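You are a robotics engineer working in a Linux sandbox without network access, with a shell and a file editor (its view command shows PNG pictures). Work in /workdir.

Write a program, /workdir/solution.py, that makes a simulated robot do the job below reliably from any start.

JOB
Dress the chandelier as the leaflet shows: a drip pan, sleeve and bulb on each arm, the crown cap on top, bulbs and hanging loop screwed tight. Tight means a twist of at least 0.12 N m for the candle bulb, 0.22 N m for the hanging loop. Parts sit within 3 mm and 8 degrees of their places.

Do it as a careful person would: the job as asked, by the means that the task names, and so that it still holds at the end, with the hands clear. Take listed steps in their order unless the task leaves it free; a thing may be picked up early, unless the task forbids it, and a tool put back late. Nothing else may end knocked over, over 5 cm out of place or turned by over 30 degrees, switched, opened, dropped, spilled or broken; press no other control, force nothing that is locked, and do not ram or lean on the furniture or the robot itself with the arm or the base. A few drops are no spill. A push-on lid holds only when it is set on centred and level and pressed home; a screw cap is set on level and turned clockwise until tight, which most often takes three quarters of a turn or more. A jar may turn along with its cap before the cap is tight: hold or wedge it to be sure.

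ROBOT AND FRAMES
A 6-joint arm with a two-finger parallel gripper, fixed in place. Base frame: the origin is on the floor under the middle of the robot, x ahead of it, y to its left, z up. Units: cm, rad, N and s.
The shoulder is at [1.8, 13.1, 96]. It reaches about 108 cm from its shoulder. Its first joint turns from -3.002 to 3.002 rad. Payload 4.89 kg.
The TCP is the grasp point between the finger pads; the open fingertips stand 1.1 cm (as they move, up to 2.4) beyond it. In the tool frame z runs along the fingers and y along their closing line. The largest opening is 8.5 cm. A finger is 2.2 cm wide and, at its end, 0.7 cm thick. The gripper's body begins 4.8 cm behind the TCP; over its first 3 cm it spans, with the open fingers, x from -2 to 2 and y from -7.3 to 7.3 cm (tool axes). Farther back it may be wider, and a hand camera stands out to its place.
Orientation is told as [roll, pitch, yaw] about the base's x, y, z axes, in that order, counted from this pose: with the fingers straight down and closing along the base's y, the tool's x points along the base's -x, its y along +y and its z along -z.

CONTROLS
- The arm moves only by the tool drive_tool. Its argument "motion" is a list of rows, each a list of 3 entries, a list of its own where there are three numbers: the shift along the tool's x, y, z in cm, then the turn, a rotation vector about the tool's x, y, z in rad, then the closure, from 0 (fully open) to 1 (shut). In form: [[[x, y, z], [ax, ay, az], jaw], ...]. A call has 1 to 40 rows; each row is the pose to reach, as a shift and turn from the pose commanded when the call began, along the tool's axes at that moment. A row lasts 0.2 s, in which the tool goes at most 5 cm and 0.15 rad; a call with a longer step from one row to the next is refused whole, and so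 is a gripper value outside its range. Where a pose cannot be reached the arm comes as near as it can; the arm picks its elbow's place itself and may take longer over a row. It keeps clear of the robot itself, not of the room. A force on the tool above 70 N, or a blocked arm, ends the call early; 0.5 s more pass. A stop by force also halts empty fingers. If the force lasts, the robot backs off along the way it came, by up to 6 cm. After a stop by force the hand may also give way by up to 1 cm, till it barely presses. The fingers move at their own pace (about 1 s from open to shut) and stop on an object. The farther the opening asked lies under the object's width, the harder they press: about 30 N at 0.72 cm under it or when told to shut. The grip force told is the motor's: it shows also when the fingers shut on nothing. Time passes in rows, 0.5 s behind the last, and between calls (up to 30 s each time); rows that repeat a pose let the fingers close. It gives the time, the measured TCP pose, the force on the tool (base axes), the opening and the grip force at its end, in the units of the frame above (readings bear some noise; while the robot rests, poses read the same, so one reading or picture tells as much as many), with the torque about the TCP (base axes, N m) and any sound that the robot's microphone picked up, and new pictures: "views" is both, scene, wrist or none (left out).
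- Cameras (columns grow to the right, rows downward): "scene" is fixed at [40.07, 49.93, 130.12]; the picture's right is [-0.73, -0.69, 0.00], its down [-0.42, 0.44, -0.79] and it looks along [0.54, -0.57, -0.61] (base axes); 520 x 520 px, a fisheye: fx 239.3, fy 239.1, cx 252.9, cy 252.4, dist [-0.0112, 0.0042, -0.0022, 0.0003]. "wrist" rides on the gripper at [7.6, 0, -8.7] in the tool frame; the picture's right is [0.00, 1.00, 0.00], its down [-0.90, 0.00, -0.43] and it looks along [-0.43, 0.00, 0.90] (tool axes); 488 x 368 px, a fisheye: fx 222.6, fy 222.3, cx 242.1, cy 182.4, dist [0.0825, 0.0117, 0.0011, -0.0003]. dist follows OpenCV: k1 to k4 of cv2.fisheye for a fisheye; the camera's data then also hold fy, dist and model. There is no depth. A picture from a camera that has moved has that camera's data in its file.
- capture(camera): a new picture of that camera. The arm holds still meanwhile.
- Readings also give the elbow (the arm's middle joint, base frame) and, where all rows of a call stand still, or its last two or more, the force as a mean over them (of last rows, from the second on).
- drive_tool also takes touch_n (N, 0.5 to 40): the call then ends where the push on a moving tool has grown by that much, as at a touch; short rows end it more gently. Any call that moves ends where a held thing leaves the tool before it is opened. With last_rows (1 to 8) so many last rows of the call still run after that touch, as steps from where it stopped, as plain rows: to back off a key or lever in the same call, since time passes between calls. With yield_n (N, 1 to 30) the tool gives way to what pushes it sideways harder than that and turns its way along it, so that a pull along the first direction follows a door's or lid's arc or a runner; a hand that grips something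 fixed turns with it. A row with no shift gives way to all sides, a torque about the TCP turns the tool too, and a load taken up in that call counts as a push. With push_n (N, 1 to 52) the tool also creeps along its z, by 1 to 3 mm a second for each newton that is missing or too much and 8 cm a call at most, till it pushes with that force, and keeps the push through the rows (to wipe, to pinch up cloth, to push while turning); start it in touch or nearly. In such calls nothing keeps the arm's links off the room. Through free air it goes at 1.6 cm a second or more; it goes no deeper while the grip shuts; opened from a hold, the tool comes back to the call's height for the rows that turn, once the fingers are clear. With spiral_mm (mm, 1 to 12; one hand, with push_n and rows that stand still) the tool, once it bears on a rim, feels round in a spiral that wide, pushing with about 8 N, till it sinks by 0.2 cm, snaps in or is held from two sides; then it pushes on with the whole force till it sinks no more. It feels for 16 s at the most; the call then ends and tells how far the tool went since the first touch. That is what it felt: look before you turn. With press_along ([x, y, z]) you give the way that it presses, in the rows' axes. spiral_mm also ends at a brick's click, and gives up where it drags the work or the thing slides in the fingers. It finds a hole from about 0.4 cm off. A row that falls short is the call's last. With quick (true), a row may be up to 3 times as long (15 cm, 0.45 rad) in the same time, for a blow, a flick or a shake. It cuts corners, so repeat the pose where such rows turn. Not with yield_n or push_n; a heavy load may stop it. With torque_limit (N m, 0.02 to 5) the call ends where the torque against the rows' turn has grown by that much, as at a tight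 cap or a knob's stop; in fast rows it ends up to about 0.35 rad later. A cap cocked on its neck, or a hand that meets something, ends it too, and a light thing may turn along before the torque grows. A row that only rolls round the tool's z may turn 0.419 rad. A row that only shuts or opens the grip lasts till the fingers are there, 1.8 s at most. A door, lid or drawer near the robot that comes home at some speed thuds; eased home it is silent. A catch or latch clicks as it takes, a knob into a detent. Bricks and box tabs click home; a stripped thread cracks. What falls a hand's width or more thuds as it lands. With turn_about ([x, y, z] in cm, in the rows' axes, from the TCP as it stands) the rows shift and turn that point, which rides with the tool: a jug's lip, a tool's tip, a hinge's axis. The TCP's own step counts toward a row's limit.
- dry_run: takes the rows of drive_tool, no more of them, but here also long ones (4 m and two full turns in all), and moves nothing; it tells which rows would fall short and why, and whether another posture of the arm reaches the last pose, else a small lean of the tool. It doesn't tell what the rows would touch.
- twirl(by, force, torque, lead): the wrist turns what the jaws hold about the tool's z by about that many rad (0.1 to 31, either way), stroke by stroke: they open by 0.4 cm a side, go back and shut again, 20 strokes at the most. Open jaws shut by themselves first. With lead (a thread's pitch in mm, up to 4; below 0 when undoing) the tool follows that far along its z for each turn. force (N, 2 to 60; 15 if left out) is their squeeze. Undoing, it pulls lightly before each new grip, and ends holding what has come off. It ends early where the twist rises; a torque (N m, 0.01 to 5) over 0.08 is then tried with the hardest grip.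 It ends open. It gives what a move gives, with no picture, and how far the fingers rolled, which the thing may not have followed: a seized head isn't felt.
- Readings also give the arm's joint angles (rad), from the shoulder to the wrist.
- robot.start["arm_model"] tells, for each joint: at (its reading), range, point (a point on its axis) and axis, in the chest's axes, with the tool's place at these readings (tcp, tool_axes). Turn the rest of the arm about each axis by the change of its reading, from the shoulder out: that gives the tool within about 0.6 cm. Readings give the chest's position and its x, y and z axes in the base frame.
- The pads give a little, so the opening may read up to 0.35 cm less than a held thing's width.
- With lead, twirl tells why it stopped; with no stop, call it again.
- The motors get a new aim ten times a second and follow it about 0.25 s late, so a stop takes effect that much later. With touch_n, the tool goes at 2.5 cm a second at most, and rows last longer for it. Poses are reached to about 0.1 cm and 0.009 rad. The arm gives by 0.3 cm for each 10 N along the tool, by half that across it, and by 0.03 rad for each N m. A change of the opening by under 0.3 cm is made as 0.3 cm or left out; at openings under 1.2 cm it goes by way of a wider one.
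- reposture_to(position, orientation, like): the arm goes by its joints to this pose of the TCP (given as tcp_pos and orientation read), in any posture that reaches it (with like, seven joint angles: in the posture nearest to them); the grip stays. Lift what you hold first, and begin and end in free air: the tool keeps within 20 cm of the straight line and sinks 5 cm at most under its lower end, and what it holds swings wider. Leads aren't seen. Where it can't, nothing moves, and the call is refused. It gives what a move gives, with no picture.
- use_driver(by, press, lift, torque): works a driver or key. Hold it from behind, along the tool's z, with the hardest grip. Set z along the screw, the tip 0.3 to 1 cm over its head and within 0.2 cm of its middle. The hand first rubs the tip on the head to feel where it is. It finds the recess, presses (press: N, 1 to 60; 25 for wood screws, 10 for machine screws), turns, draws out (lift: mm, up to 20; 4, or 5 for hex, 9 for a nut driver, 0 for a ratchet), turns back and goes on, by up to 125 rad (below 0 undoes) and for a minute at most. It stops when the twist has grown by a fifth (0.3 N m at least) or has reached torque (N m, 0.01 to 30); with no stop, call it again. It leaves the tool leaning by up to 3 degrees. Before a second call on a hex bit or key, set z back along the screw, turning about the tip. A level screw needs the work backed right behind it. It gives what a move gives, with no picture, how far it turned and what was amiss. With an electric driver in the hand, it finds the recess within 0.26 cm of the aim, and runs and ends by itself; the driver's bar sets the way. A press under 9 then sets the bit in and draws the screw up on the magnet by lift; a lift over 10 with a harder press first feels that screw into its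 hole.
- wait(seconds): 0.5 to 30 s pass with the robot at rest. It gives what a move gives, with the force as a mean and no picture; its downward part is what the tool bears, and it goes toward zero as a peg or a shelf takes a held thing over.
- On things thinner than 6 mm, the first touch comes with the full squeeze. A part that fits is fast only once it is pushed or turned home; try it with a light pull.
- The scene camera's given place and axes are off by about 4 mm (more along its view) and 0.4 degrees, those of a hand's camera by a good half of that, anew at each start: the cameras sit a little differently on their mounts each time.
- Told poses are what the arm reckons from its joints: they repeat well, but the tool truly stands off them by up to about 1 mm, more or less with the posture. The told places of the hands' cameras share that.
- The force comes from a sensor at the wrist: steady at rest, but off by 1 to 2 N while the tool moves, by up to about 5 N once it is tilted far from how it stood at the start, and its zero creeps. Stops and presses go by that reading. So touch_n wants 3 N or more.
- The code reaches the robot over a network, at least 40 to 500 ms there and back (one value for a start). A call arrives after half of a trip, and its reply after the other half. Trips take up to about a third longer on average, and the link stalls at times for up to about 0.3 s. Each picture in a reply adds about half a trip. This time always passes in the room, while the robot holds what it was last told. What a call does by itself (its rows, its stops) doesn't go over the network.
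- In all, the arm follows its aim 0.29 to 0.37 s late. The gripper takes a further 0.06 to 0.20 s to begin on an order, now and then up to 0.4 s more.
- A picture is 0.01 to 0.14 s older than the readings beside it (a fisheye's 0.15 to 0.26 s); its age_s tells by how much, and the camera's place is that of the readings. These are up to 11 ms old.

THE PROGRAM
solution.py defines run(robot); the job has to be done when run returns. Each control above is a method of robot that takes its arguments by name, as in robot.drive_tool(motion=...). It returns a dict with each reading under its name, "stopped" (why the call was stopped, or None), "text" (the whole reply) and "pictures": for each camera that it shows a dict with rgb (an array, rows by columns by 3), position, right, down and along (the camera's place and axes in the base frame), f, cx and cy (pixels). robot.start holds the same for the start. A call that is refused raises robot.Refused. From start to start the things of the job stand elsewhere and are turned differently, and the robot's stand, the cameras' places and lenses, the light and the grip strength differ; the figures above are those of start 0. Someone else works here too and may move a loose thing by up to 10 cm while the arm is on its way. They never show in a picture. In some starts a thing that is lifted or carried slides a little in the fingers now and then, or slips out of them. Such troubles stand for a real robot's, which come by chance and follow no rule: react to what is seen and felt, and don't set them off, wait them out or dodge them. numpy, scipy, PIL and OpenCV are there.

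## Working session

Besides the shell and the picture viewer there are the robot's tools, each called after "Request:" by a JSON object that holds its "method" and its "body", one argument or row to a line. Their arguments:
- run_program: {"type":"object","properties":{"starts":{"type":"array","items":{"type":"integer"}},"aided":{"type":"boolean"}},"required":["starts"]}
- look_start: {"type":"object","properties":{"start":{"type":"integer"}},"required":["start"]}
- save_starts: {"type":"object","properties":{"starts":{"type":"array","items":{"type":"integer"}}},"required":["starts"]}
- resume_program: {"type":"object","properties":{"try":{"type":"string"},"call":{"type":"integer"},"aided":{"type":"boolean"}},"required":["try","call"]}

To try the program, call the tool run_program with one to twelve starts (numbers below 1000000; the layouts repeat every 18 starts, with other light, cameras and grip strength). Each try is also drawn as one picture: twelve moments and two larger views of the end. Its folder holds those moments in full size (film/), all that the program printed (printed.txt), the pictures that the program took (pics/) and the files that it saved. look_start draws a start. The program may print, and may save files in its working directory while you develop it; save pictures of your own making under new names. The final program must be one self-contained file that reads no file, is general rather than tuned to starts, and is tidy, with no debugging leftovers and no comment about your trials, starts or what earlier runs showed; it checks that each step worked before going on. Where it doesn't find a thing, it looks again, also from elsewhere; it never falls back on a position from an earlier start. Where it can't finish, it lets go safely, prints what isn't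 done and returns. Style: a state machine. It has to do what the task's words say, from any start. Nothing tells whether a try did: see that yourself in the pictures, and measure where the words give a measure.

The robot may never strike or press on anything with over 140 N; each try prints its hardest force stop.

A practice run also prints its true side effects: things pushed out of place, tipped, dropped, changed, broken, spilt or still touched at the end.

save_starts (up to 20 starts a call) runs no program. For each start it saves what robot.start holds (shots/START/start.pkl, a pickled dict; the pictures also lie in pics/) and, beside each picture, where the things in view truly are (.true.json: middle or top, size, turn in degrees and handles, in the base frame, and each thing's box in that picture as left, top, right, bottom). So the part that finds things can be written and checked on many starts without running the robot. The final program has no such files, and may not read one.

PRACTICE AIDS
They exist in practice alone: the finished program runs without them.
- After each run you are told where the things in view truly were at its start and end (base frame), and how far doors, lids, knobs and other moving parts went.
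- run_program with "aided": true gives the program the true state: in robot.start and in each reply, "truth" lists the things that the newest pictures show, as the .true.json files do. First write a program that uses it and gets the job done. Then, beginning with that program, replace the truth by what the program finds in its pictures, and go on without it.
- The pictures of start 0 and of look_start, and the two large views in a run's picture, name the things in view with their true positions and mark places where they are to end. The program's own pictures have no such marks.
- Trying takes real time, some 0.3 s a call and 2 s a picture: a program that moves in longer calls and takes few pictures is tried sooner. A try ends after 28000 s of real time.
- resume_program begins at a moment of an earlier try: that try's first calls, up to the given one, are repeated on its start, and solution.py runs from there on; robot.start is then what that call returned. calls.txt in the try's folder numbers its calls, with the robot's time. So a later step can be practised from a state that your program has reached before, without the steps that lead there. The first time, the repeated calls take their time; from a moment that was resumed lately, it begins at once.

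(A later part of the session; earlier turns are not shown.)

View /tmp/a.png

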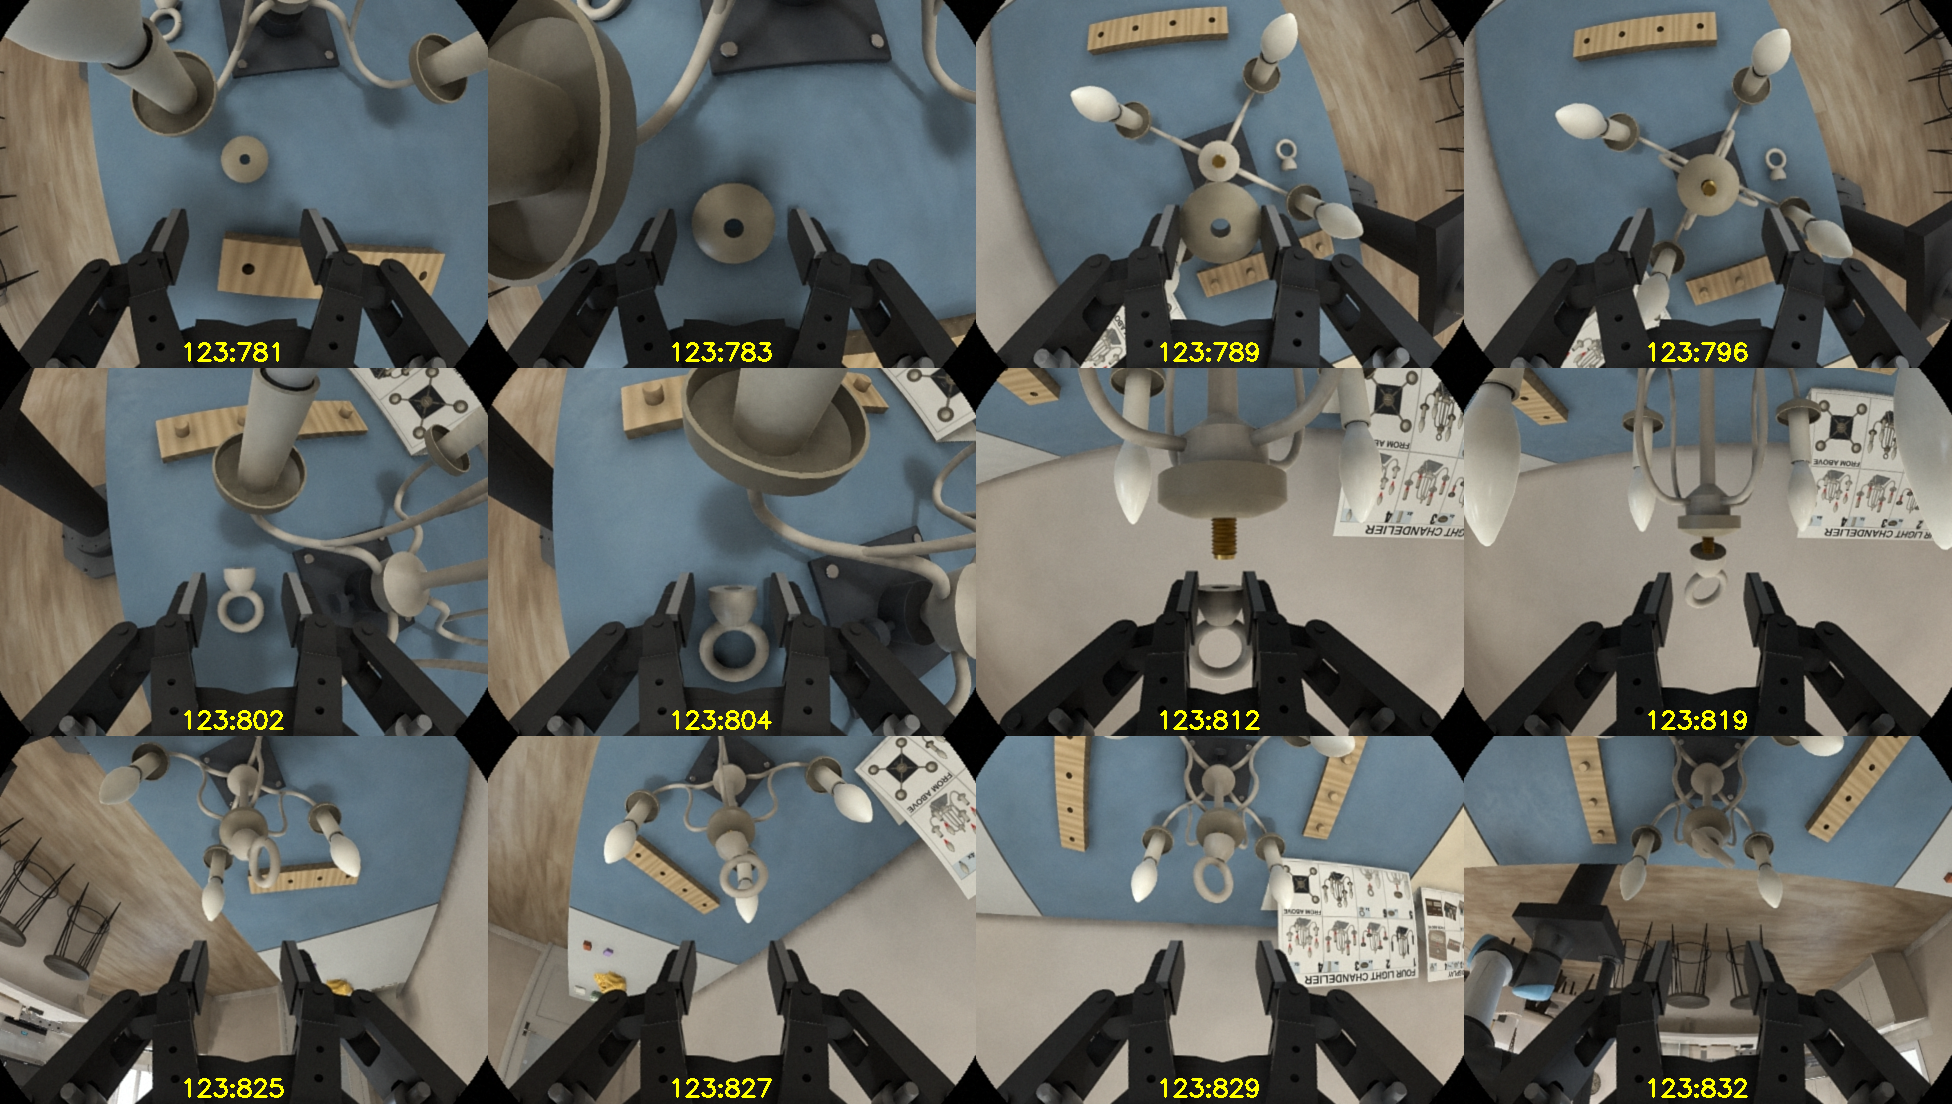

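View /tmp/b.png

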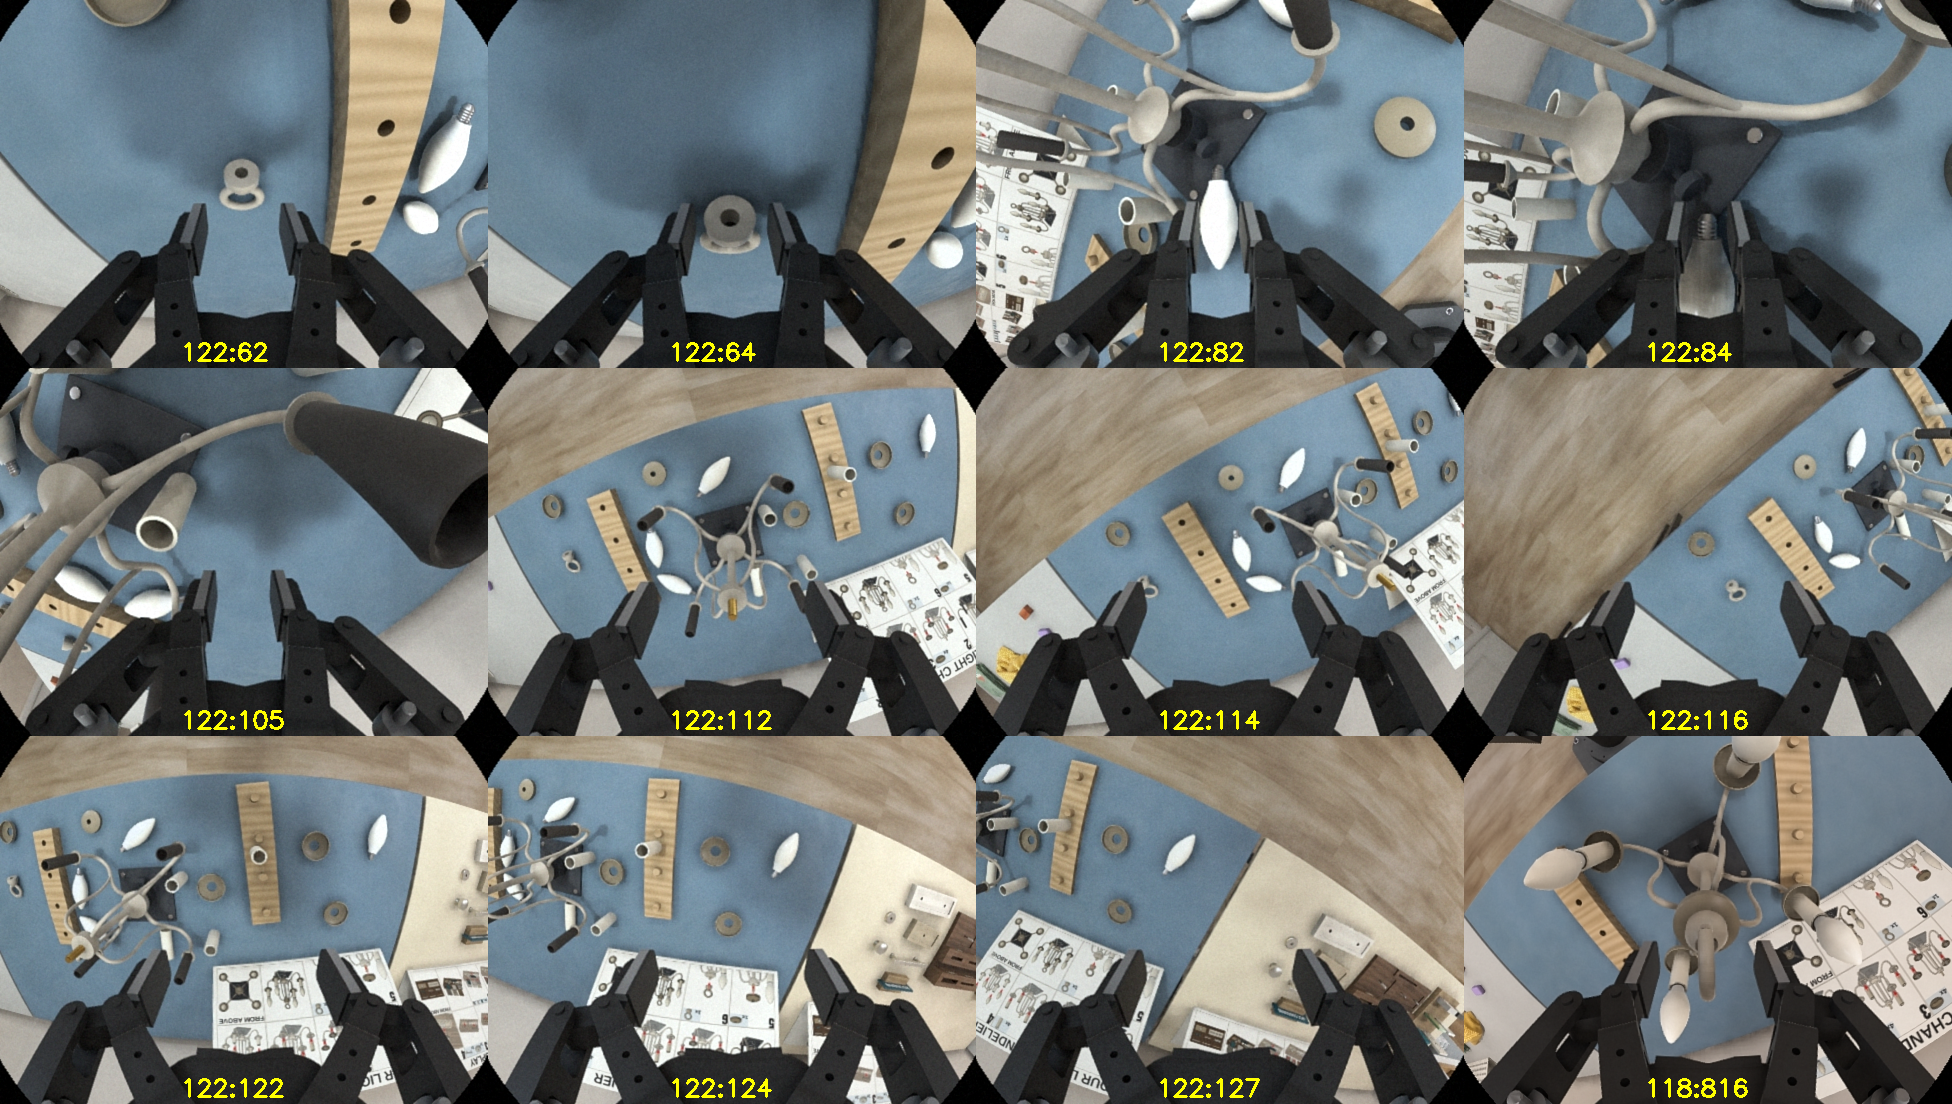

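```bash
cd /workdir; md5sum solution.py; ls; ls dev | head -80; wc -l dev/src/*
```

```text
b15a31a820cbcde175f3e49fb3378e2d  solution.py
data
dev
pics
runs
shots
solution.py
start0
a1.py
base.py
build.sh
bundle.py
c1.py
cam.py
drops.py
e1.py
e10.py
e11.py
e12.py
e13.py
e14.py
e15.py
e16.py
e17.py
e2.py
e3.py
e4.py
e5.py
e6.py
e7.py
e8.py
e9.py
e_survey.py
ed.py
f1.py
f2.py
f3.py
f4.py
f5.py
f6.py
f7.py
g1.py
g2.py
g3.py
g4.py
g5.py
g6.py
h1.py
h2.py
inhand.py
k1.py
k2.py
k3.py
k4.py
k5.py
kin.py
lib.py
lint.py
m.png
m2.png
mis.py
mock0.py
mont.py
n1.py
o1.txt
o2.txt
odd.py
p0.py
p1.py
p2.py
p3.py
p4.py
p5.py
p6.py
p7.py
par.sh
patch.py
patch2.py
patch3.py
patch4.py
pics.py
probe.py
q1.py
q10.py
q11.py
q2.py
q3.py
   178 dev/src/10_head.py
    40 dev/src/20_hand.py
   155 dev/src/30_shapes.py
   225 dev/src/40_view.py
   241 dev/src/50_world.py
   402 dev/src/55_plan.py
    74 dev/src/60_arm.py
   453 dev/src/70_job.py
  1768 total
```

```bash
cd /workdir/dev; cat src/10_head.py src/20_hand.py src/30_shapes.py
```

```text
"""Dresses a four-light chandelier: drip pans, sleeves, bulbs, crown cap, hanging loop, in the leaflet's order.

The wrist camera surveys the table and calibrates itself on the chandelier. Each part is then measured, picked,
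measured again in the hand, put on and checked; bulbs and loop are turned until the wrist feels them tight.
Lengths are in cm, angles in rad, all in the base frame unless a name says otherwise.
"""
import copy
import itertools
import math
from collections import namedtuple
from dataclasses import dataclass, field

import cv2
import numpy as np
from scipy.spatial import cKDTree
from scipy.spatial.transform import Rotation

UP = np.array([0., 0., 1.])
TABLE = 74.0


# ---------------------------------------------------------------- geometry

def unit(v):
    return v / np.linalg.norm(v, axis=-1, keepdims=True)


def heading(angle):
    return np.array([math.cos(angle), math.sin(angle), 0.])


def bearing(v):
    return math.atan2(v[1], v[0])


def turn(vector):
    return Rotation.from_rotvec(vector).as_matrix()


def turn_of(matrix):
    return Rotation.from_matrix(matrix).as_rotvec()


def axes(z, x):
    """The frame with this z axis whose x axis is nearest to x."""
    z = unit(np.asarray(z, float))
    x = unit(x - z * (x @ z))
    return np.column_stack([x, np.cross(z, x), z])


def shortest_turn(a, b):
    """The rotation that takes direction a to direction b."""
    normal = np.cross(a, b)
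    sine = np.linalg.norm(normal)
    return turn(normal / max(sine, 1e-9) * math.atan2(sine, a @ b))


def hand_axes(azimuth, tilt=0., roll=0.):
    """Tool axes: the camera looks toward azimuth, the fingers swing that way by tilt, and the jaws slope by roll."""
    angles = np.stack(np.broadcast_arrays(roll, -tilt, azimuth), -1)
    return Rotation.from_euler('xyz', angles).as_matrix() * (-1, 1, -1)


class Pose(namedtuple('Pose', 'p R')):
    """A place p and axes R (as columns), or a whole array of them."""

    @staticmethod
    def stack(poses):
        return Pose(np.array([a.p for a in poses]), np.array([a.R for a in poses]))

    def at(self, index):
        return Pose(self.p[index], self.R[index])

    def __mul__(self, other):
        return Pose(self.p + (self.R @ other.p[..., None])[..., 0], self.R @ other.R)

    def inverse(self):
        return Pose(-self.R.T @ self.p, self.R.T)

    def apply(self, points):
        return points @ self.R.T + self.p

    def moved(self, shift):
        p = self.p + shift
        return Pose(p, np.broadcast_to(self.R, p.shape + (3,)).copy())

    def turned(self, rotation, about):
        return Pose(about + rotation @ (self.p - about), rotation @ self.R)

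    def blend(self, other, share):
        return Pose(self.p + share * (other.p - self.p), self.R @ turn(share * turn_of(self.R.T @ other.R)))

    def gap(self, other):
        """Distance and angle to another pose."""
        return np.linalg.norm(other.p - self.p), np.linalg.norm(turn_of(self.R.T @ other.R))


def along(poses, step, angle):
    """The straight legs between poses, cut into pieces no longer than step and angle; without the first pose."""
    cut = []
    for a, b in zip(poses, poses[1:]):
        distance, swing = a.gap(b)
        n = max(1, math.ceil(distance / step), math.ceil(swing / angle))
        cut += [a.blend(b, i / n) for i in range(1, n)] + [b]
    return cut


class Kinematics:
    """Closed-form model of the six-joint arm, sized from the robot's own description."""
    LIVE = [0, 1, 3, 4, 5, 6]
    # The number and radius of the spheres along upper arm, elbow, forearm and the three wrist housings.
    LINKS = [(6, 7.), (2, 7.), (13, 6.4), (5, 4.7), (6, 4.7), (6, 4.5)]
    RADII = np.concatenate([[radius] * count for count, radius in LINKS])
    NEAR_HAND = np.s_[17:23]        # those of them that the hand and its camera can fold back onto

    def __init__(self, start):
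        model = start['arm_model']
        point, axis = np.array(model['point'])[self.LIVE], np.array(model['axis'])[self.LIVE]
        self.low, self.high = np.array(model['range'])[self.LIVE].T
        self.origin = np.array(start['chest position']) + point[0]

        def across(v):
            return np.linalg.norm(v - axis[1] * (v @ axis[1]))
        wrist = point[4] + axis[4] * ((point[5] - point[4]) @ axis[4])
        self.upper, self.fore = across(point[2] - point[1]), across(point[3] - point[2])
        self.side = (wrist - point[0]) @ axis[1]
        self.link = across(wrist - point[3])
        self.hand = np.linalg.norm(np.array(model['tcp']) - wrist)

    def chain(self, q):
        """For joint angles (n, 6): the tool's poses, and the centres (n, m, 3) of the spheres that enclose the arm."""
        zero = np.zeros(len(q))
        out = np.stack([np.cos(q[:, 0]), np.sin(q[:, 0]), zero], 1)
        side = np.stack([-out[:, 1], out[:, 0], zero], 1)

        def lean(a):
            return out * np.sin(a)[:, None] + UP * np.cos(a)[:, None]
        pitch = q[:, 1] + q[:, 2] - q[:, 3]
        elbow = self.origin + self.upper * lean(q[:, 1])
        end = elbow + self.fore * lean(q[:, 1] + q[:, 2])
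        link = lean(pitch + np.pi / 2)
        knee = end + self.side * side
        wrist = knee + self.link * link
        z = lean(pitch + np.pi) * np.sin(q[:, 4:5]) + side * np.cos(q[:, 4:5])
        x = -link * np.cos(q[:, 5:]) - np.cross(z, link) * np.sin(q[:, 5:])
        links = [((self.origin + elbow) / 2 + 13.8 * side, elbow + 13.8 * side), (elbow + 10 * side, elbow + 4 * side),
                 (elbow + .6 * side, end + .6 * side + 1.4 * unit(end - elbow)), (end, knee),
                 (knee - 3.5 * link, wrist), (wrist - 3.5 * z, wrist + 12 * z)]
        centres = np.hstack([np.linspace(a, b, count, axis=1) for (a, b), (count, _) in zip(links, self.LINKS)])
        return Pose(wrist + self.hand * z, np.stack([x, np.cross(z, x), z], 2)), centres

    def solve(self, poses):
        """Joint angles (n, 6) for poses, and how far (rad) each stays from limits and singular postures."""
        p, R = poses.p.reshape(-1, 3), poses.R.reshape(-1, 3, 3)
        x, z = R[:, :, 0], R[:, :, 2]
        w = p - self.hand * z - self.origin
        flat = np.maximum(np.hypot(w[:, 0], w[:, 1]), self.side + 1e-6)
        q1 = np.arctan2(w[:, 1], w[:, 0]) - np.arcsin(self.side / flat)
        out = np.stack([np.cos(q1), np.sin(q1), 0 * q1], 1)
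        q5 = np.arccos(np.clip(z[:, 1] * out[:, 0] - z[:, 0] * out[:, 1], -1, 1))
        pitch = np.arctan2(-(z * out).sum(1), -z[:, 2])
        link = out * np.cos(pitch)[:, None] - UP * np.sin(pitch)[:, None]
        q6 = np.arctan2(-(x * np.cross(z, link)).sum(1), -(x * link).sum(1))
        w = w - self.link * link
        r, h = (w * out).sum(1), w[:, 2]
        bend = (r * r + h * h - self.upper ** 2 - self.fore ** 2) / (2 * self.upper * self.fore)
        q3 = np.arccos(np.clip(bend, -1, 1))
        q2 = np.arctan2(r, h) - np.arctan2(self.fore * np.sin(q3), self.upper + self.fore * np.cos(q3))
        q = np.stack([q1, q2, q3, q2 + q3 - pitch, q5, q6], 1)
        slack = np.minimum(q - self.low, self.high - q).min(1) - .04
        return q, np.minimum.reduce([slack, q3 - .15, 2.55 - q3, q5 - .35, np.pi - .35 - q5])

    def outward(self, point):
        """The azimuth in which the arm points when the hand is over this point."""
        w = point[:2] - self.origin[:2]
        return bearing(w) - math.asin(min(1., self.side / np.linalg.norm(w)))


# ---------------------------------------------------------------- the hand

OPEN = 8.5
PAD = 1.1           # half the width of a finger pad


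def fingertip(opening):
    """How far the fingertips stand beyond the TCP; the linkage pushes them out as it closes."""
    return math.sqrt(5.71 ** 2 - (opening / 2 - .54) ** 2) - 3.19


def hand_boxes(opening):
    """Boxes (n, 2, 3: low and high corner) that enclose the gripper and its camera, in the tool frame."""
    h, tip = opening / 2, fingertip(opening)
    wide = 6.4 + .12 * opening
    finger = [[(-PAD, h, tip - 1.6), (PAD, h + .8, tip)],
              [(-1.3, h, tip - 4.2), (1.3, h + 1.45, tip - 1.6)],
              [(-2, h, -4.8), (2, h + 3.2, tip - 4)],
              [(-1.45, h, -4.8), (1.45, (h + 3.2 + wide) / 2, -3.1)]]
    mirrored = [[(a[0], -b[1], a[2]), (b[0], -a[1], b[2])] for a, b in finger]
    body = [[(-2, -h - 2.8, -9.9), (2, h + 2.8, -4.8)],
            [(-1.45, -wide, -9.9), (1.45, wide, -4.8)],
            [(-5.9, -2.2, -12.8), (3.3, 2.2, -6.4)],
            [(3.3, -1., -13.2), (7., 1., -10.5)],
            [(6.3, -1.6, -12.2), (10.2, 1.6, -8.2)]]
    return np.array(finger + mirrored + body)


def hand_gap(poses, opening, spheres):
    """How far the hand stays from some spheres in each of a row of poses, up to a few cm."""
    gap, boxes, middles = np.full(len(poses.p), 3.), hand_boxes(opening), poses.p - 4 * poses.R[:, :, 2]
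    spheres = spheres[((spheres[:, :3] > middles.min(0) - 17) & (spheres[:, :3] < middles.max(0) + 17)).all(1)]
    local = np.float32(spheres[:, :3]) @ np.float32(poses.R) - np.float32(poses.p[:, None] @ poses.R)
    x, y, z = local[..., 0], local[..., 1], local[..., 2]
    pose, sphere = np.nonzero((abs(x - 2) < 11) & (abs(y) < 10.5) & (abs(z + 5.5) < 11))
    x, y, z = (abs(v[pose, sphere] - np.float32((low + high) / 2)[:, None]) - np.float32((high - low) / 2)[:, None]
               for v, (low, high) in zip((x, y, z), boxes.T))
    outside = np.sqrt(np.maximum(x, 0) ** 2 + np.maximum(y, 0) ** 2 + np.maximum(z, 0) ** 2)
    np.minimum.at(gap, pose, (outside + np.minimum(np.maximum(np.maximum(x, y), z), 0)).min(0) - spheres[sphere, 3])
    return gap
# ---------------------------------------------------------------- the things

def lathe(*profile, at=(0, 0)):
    """Points on the surface of revolution with these (radius, height) corners."""
    a = np.linspace(0, 2 * np.pi, 40, endpoint=False)
    return np.vstack([np.column_stack([at[0] + r * np.cos(a), at[1] + r * np.sin(a), 0 * a + z]) for r, z in profile])


def corners(low, high):
    return np.array(list(itertools.product(*zip(low, high))), float)


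def hoop(radius, z, size, n):
    """Spheres (rows of x, y, z, radius) round a level circle."""
    return np.array([[*(radius * heading(2 * np.pi * i / n))[:2], z, size] for i in range(n)])


def beads(*path):
    """Overlapping spheres along a path of (x, y, z, radius)."""
    path = np.array(path, float)
    return np.vstack([np.linspace(a, b, 2 + int(np.linalg.norm((b - a)[:3]) / min(a[3], b[3])), endpoint=False)
                      for a, b in zip(path, path[1:])] + [path[-1:]])


def slab(length, width, top, size):
    """Spheres that fill a plate up to its top."""
    x, y = (np.linspace(size * .8 - s / 2, s / 2 - size * .8, round(s / size / 1.3)) for s in (length, width))
    return np.array([[a, b, top - size * .85, size] for a in x for b in y])


def placed(pose, spheres):
    return np.column_stack([pose.apply(spheres[:, :3]), spheres[:, 3]])


def fourfold(spheres):
    return np.vstack([placed(Pose(np.zeros(3), turn(UP * i * np.pi / 2)), spheres) for i in range(4)])


# A shape has convex pieces, each with its colour, for its outline; spheres for clearance; and its ways of resting.
# A part's own z is its axis, and its origin is the end that goes on first.
@dataclass(eq=False)
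class Shape:
    name: str
    pieces: list
    spheres: np.ndarray
    rests: list = field(default_factory=list)


UPRIGHT = Pose(np.zeros(3), np.eye(3))


def upside_down(height):
    return Pose(UP * height, turn([np.pi, 0, 0]))


def lying(middle, height, droop=0.):
    """Resting along x, with the axis at this height at its middle."""
    R = turn([0, np.pi / 2 + droop, 0]) @ turn(UP * np.pi / 2)
    return Pose(UP * height - R @ (UP * middle), R)


GLASS = [(.9, 2.2), (1.42, 3.3), (1.68, 4.3), (1.74, 5.15), (1.66, 6.1), (1.42, 7.2), (.92, 8.5), (.28, 9.6), (.1, 9.7)]
RING = placed(Pose(UP * 3.9, turn([np.pi / 2, 0, 0])), hoop(1.695, 0, .385, 32))
BALL = np.array([heading(i * 2.4) * math.sqrt(1 - z * z) + UP * z for i, z in enumerate(np.linspace(-1, 1, 60))])

PAN = Shape('drip pan', [('bronze', lathe((1.9, 0), (2.81, .75), (2.81, 1.6)))],
            np.vstack([hoop(2.4, 1.2, .45, 24), hoop(1.6, .55, .5, 14)]), [UPRIGHT, upside_down(1.6)])
SLEEVE = Shape('candle sleeve', [('pale', lathe((1.26, 0), (1.26, 7.12)))],
               np.vstack([beads((0, 0, 1.2, 1.28), (0, 0, 5.9, 1.28)), hoop(.9, 6.8, .38, 10), hoop(.9, .3, .38, 10)]),
               [UPRIGHT, lying(3.55, 1.2)])
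BULB = Shape('candle bulb', [('white', lathe(*GLASS)), ('white', lathe((.85, 1.5), (.9, 2.3))),
                             ('pale', lathe((.25, 0), (.53, .4), (.53, 1.6)))],
             beads((0, 0, .5, .58), (0, 0, 1.3, .6), (0, 0, 2.2, 1.05), (0, 0, 3.5, 1.45), (0, 0, 5.15, 1.75),
                   (0, 0, 7, 1.42), (0, 0, 8.4, .92), (0, 0, 9.3, .42)), [lying(4.85, 1.73)])
CAP = Shape('crown cap', [('bronze', lathe((2.38, 0), (2.38, .91), (.9, 1.5)))],
            np.vstack([hoop(1.98, .48, .47, 20), hoop(1.1, .9, .55, 10)]), [UPRIGHT, upside_down(1.5)])
LOOP = Shape('hanging loop', [('pale', lathe((1.4, 0), (1.4, .9), (1.15, 1.55), (.7, 2.2))),
                              ('pale', (RING[:, None, :3] + .385 * BALL).reshape(-1, 3))],
             np.vstack([RING, hoop(.97, .45, .47, 10), [[0, 0, 1.15, 1.2]]]), [lying(3., 1., .227), UPRIGHT])
ORDER = [PAN] * 4 + [SLEEVE] * 4 + [BULB] * 4 + [CAP, LOOP]

SOCKET_RADIUS, SOCKET_TOP, STUD_TOP = 14., 15.88, 25.92
SOCKET = Shape('socket', [('dark', lathe((.9, 8.78), (.9, SOCKET_TOP)))],
               np.vstack([beads((0, 0, 9.4, .95), (0, 0, SOCKET_TOP - .9, .95)), hoop(.6, SOCKET_TOP - .3, .35, 8)]))
STUD = Shape('stud', [('brass', lathe((.47, 23.3), (.47, STUD_TOP)))],
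             beads((0, 0, 23.5, .5), (0, 0, STUD_TOP - .4, .5)))
SOCKETS = Shape('sockets', [('dark', SOCKET.pieces[0][1] + SOCKET_RADIUS * heading(i * np.pi / 2)) for i in range(4)],
                fourfold(SOCKET.spheres + (SOCKET_RADIUS, 0, 0, 0)))
DIAGONAL = Pose(np.zeros(3), turn(UP * np.pi / 4))
ARM = [(2.4, 6), (3.4, 7), (4.65, 7.3), (5.7, 6.55), (8.2, 4), (9.5, 3), (11, 2.6), (12.5, 3.05), (13.4, 4.2),
       (14, 6.3), (14, 8)]
WIRE = [(7.4, 4.9), (6.5, 7.85), (5.9, 11.1), (5.4, 18.1), (4.9, 20.4), (3.75, 21.7), (2.3, 22.1)]
BRANCH = np.vstack([beads(*((r, 0, z, .48) for r, z in ARM)), beads(*((r, 0, z, .45) for r, z in WIRE)),
                    hoop(.8, 8.4, .45, 8) + (SOCKET_RADIUS, 0, 0, 0), [[6.9, 0, .75, .58]]])
STEM = np.vstack([beads((0, 0, 1, 1.7), (0, 0, 6, 2.1)), hoop(2, 7.4, .7, 14), beads((0, 0, 8, .9), (0, 0, 21, .9)),
                  hoop(1.3, 22.5, .85, 10), hoop(1.3, 21.6, .85, 10)])
FOOT = Shape('foot', [('dark', DIAGONAL.apply(corners((-6, -6, 0), (6, 6, .6))))],
             placed(DIAGONAL, slab(12, 12, .85, .6)))
CHANDELIER = Shape('chandelier', SOCKETS.pieces + STUD.pieces + FOOT.pieces,
                   np.vstack([SOCKETS.spheres, STUD.spheres, fourfold(BRANCH), STEM, FOOT.spheres]))

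BLOCK = Shape('bulb block', [('wood', corners((-14, -3, 0), (14, 3, 2.6)))],
              np.vstack([slab(28, 6, 2.6, .65), slab(28, 6, 1.4, .65)]))
BOARD = Shape('peg board', [('wood', corners((-14, -3, 0), (14, 3, 1.2)))],
              np.vstack([slab(28, 6, 1.2, .65)] + [[[x, 0, 2.1, .75]] for x in (-11, -3.65, 3.65, 11)]))
LEANING = Pose(np.array([0, 9.1, 12.7]), turn([.947, 0, 0]))
LEAFLET = Shape('leaflet', [('white', LEANING.apply(corners((-20.9, -15.6, -.1), (20.9, 15.6, 0)))),
                            ('white', corners((-20.9, 0, 0), (20.9, 18.2, .1)))],
                np.vstack([placed(LEANING, slab(42.4, 31.8, .4, 1.4)), beads((-20, 2, 0, 1.3), (-20, 17.5, 0, 1.3)),
                           beads((20, 2, 0, 1.3), (20, 17.5, 0, 1.3))]))


def station(height, tilt=0.):
    return Pose(UP * height, turn([tilt, 0, 0]))


# A grip closes across the z axis of a frame in the part, centred on its origin unless aside says otherwise. Its pitch,
# in degrees, is the angle between the fingers and this axis, positive with the camera low: best, least and greatest.
# Skew is how many degrees the pads may be off parallel to it.
# A part goes onto the chandelier only in a firm grip; the others serve to move it out of a corner.
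Grip = namedtuple('Grip', 'frame width best least most firm skew aside', defaults=(False, 0., 0.))
EYE = station(3.9, -1.798)
GRIPS = {PAN: [Grip(station(1.3), 5.55, 0, 0, 48, True), Grip(station(.4, np.pi), 5.55, 45, 0, 50)],
         SLEEVE: [Grip(station(6.), 2.5, 10, 0, 150, True, 7), Grip(station(4.4), 2.5, 45, 30, 150, True, 7)],
         BULB: [Grip(station(5.15), 3.45, 45, 0, 150, True), Grip(station(7.2), 3.3, 90, 25, 150),
                Grip(station(3.2), 3.3, 90, 25, 150), Grip(station(.3), 1.3, 90, 60, 155)],
         CAP: [Grip(station(.7), 4.7, 0, 0, 30, True), Grip(station(.9), 4.7, 30, 30, 55),
               Grip(station(.3, np.pi), 4.7, 48, 0, 55)],
         LOOP: [Grip(station(.7), 2.6, 68, 60, 155, True), Grip(station(.3), 2.8, 110, 60, 160, skew=15),
                Grip(EYE, 4.15, 0, 0, 30), Grip(EYE, 1.45, 0, 0, 30, aside=1.4), Grip(EYE, 1.45, 0, 0, 30, aside=-1.4)]}
# A loop that stands on its nut is taken from above, with its ring between the fingers.
STRADDLES = [Grip(station(.7), 2.6, 15, 0, 45, True)]
# A sleeve is taken by its very end, straight or slanting, to lengthen the hand.
HOOKS = [Grip(station(6.9), 2.5, pitch, abs(pitch) - 15, abs(pitch) + 15) for pitch in (0, 40, -40, 70, -70)]

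# An upturned part topples right way up when it is set on edge, tilted by no more than this.
TOPPLES = {PAN: 1.32, CAP: 1.05}

# How a part is mounted: what shows of its post; and the heights of its origin above the table where it meets the
# post, below which it is surely on, where it comes to rest, and where it ends.
Mount = namedtuple('Mount', 'post entry caught rest home')
SLEEVED = Shape('sleeved socket', [('pale', lathe((1.26, 9.4), (1.26, 16.27)))], SOCKET.spheres)
CAPPED = Shape('capped stud', STUD.pieces + [('bronze', CAP.pieces[0][1] + UP * 23.27)], STUD.spheres)
MOUNTS = {PAN: Mount(SOCKET, SOCKET_TOP, 13., 8.8, 8.8),
          SLEEVE: Mount(SOCKET, SOCKET_TOP, 12.5, 9.15, 9.15),
          BULB: Mount(SLEEVED, 16.3, 15.95, 15.55, 14.85),
          CAP: Mount(STUD, STUD_TOP, 23.9, 23.27, 23.27),
          LOOP: Mount(CAPPED, STUD_TOP, 25.78, 25.6, 24.7)}

# How a part is screwed: the height on it that the fingertips reach down to, its width there, the openings that hold
# and clear it, the hand's tilts in degrees, the thread's lead per turn, and the twist in N m that it is given.
Thread = namedtuple('Thread', 'height width holding clearing tilts lead twist')
NOTCHES = 144       # steps of the hand in one turn
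THREADS = {BULB: Thread(3.9, 3.45, 2.8, 5., (0, 8, 16, 24, 32, 40), .25, .19),
           LOOP: Thread(2.75, .77, 0., 5.5, (0,), .15, .38)}
```

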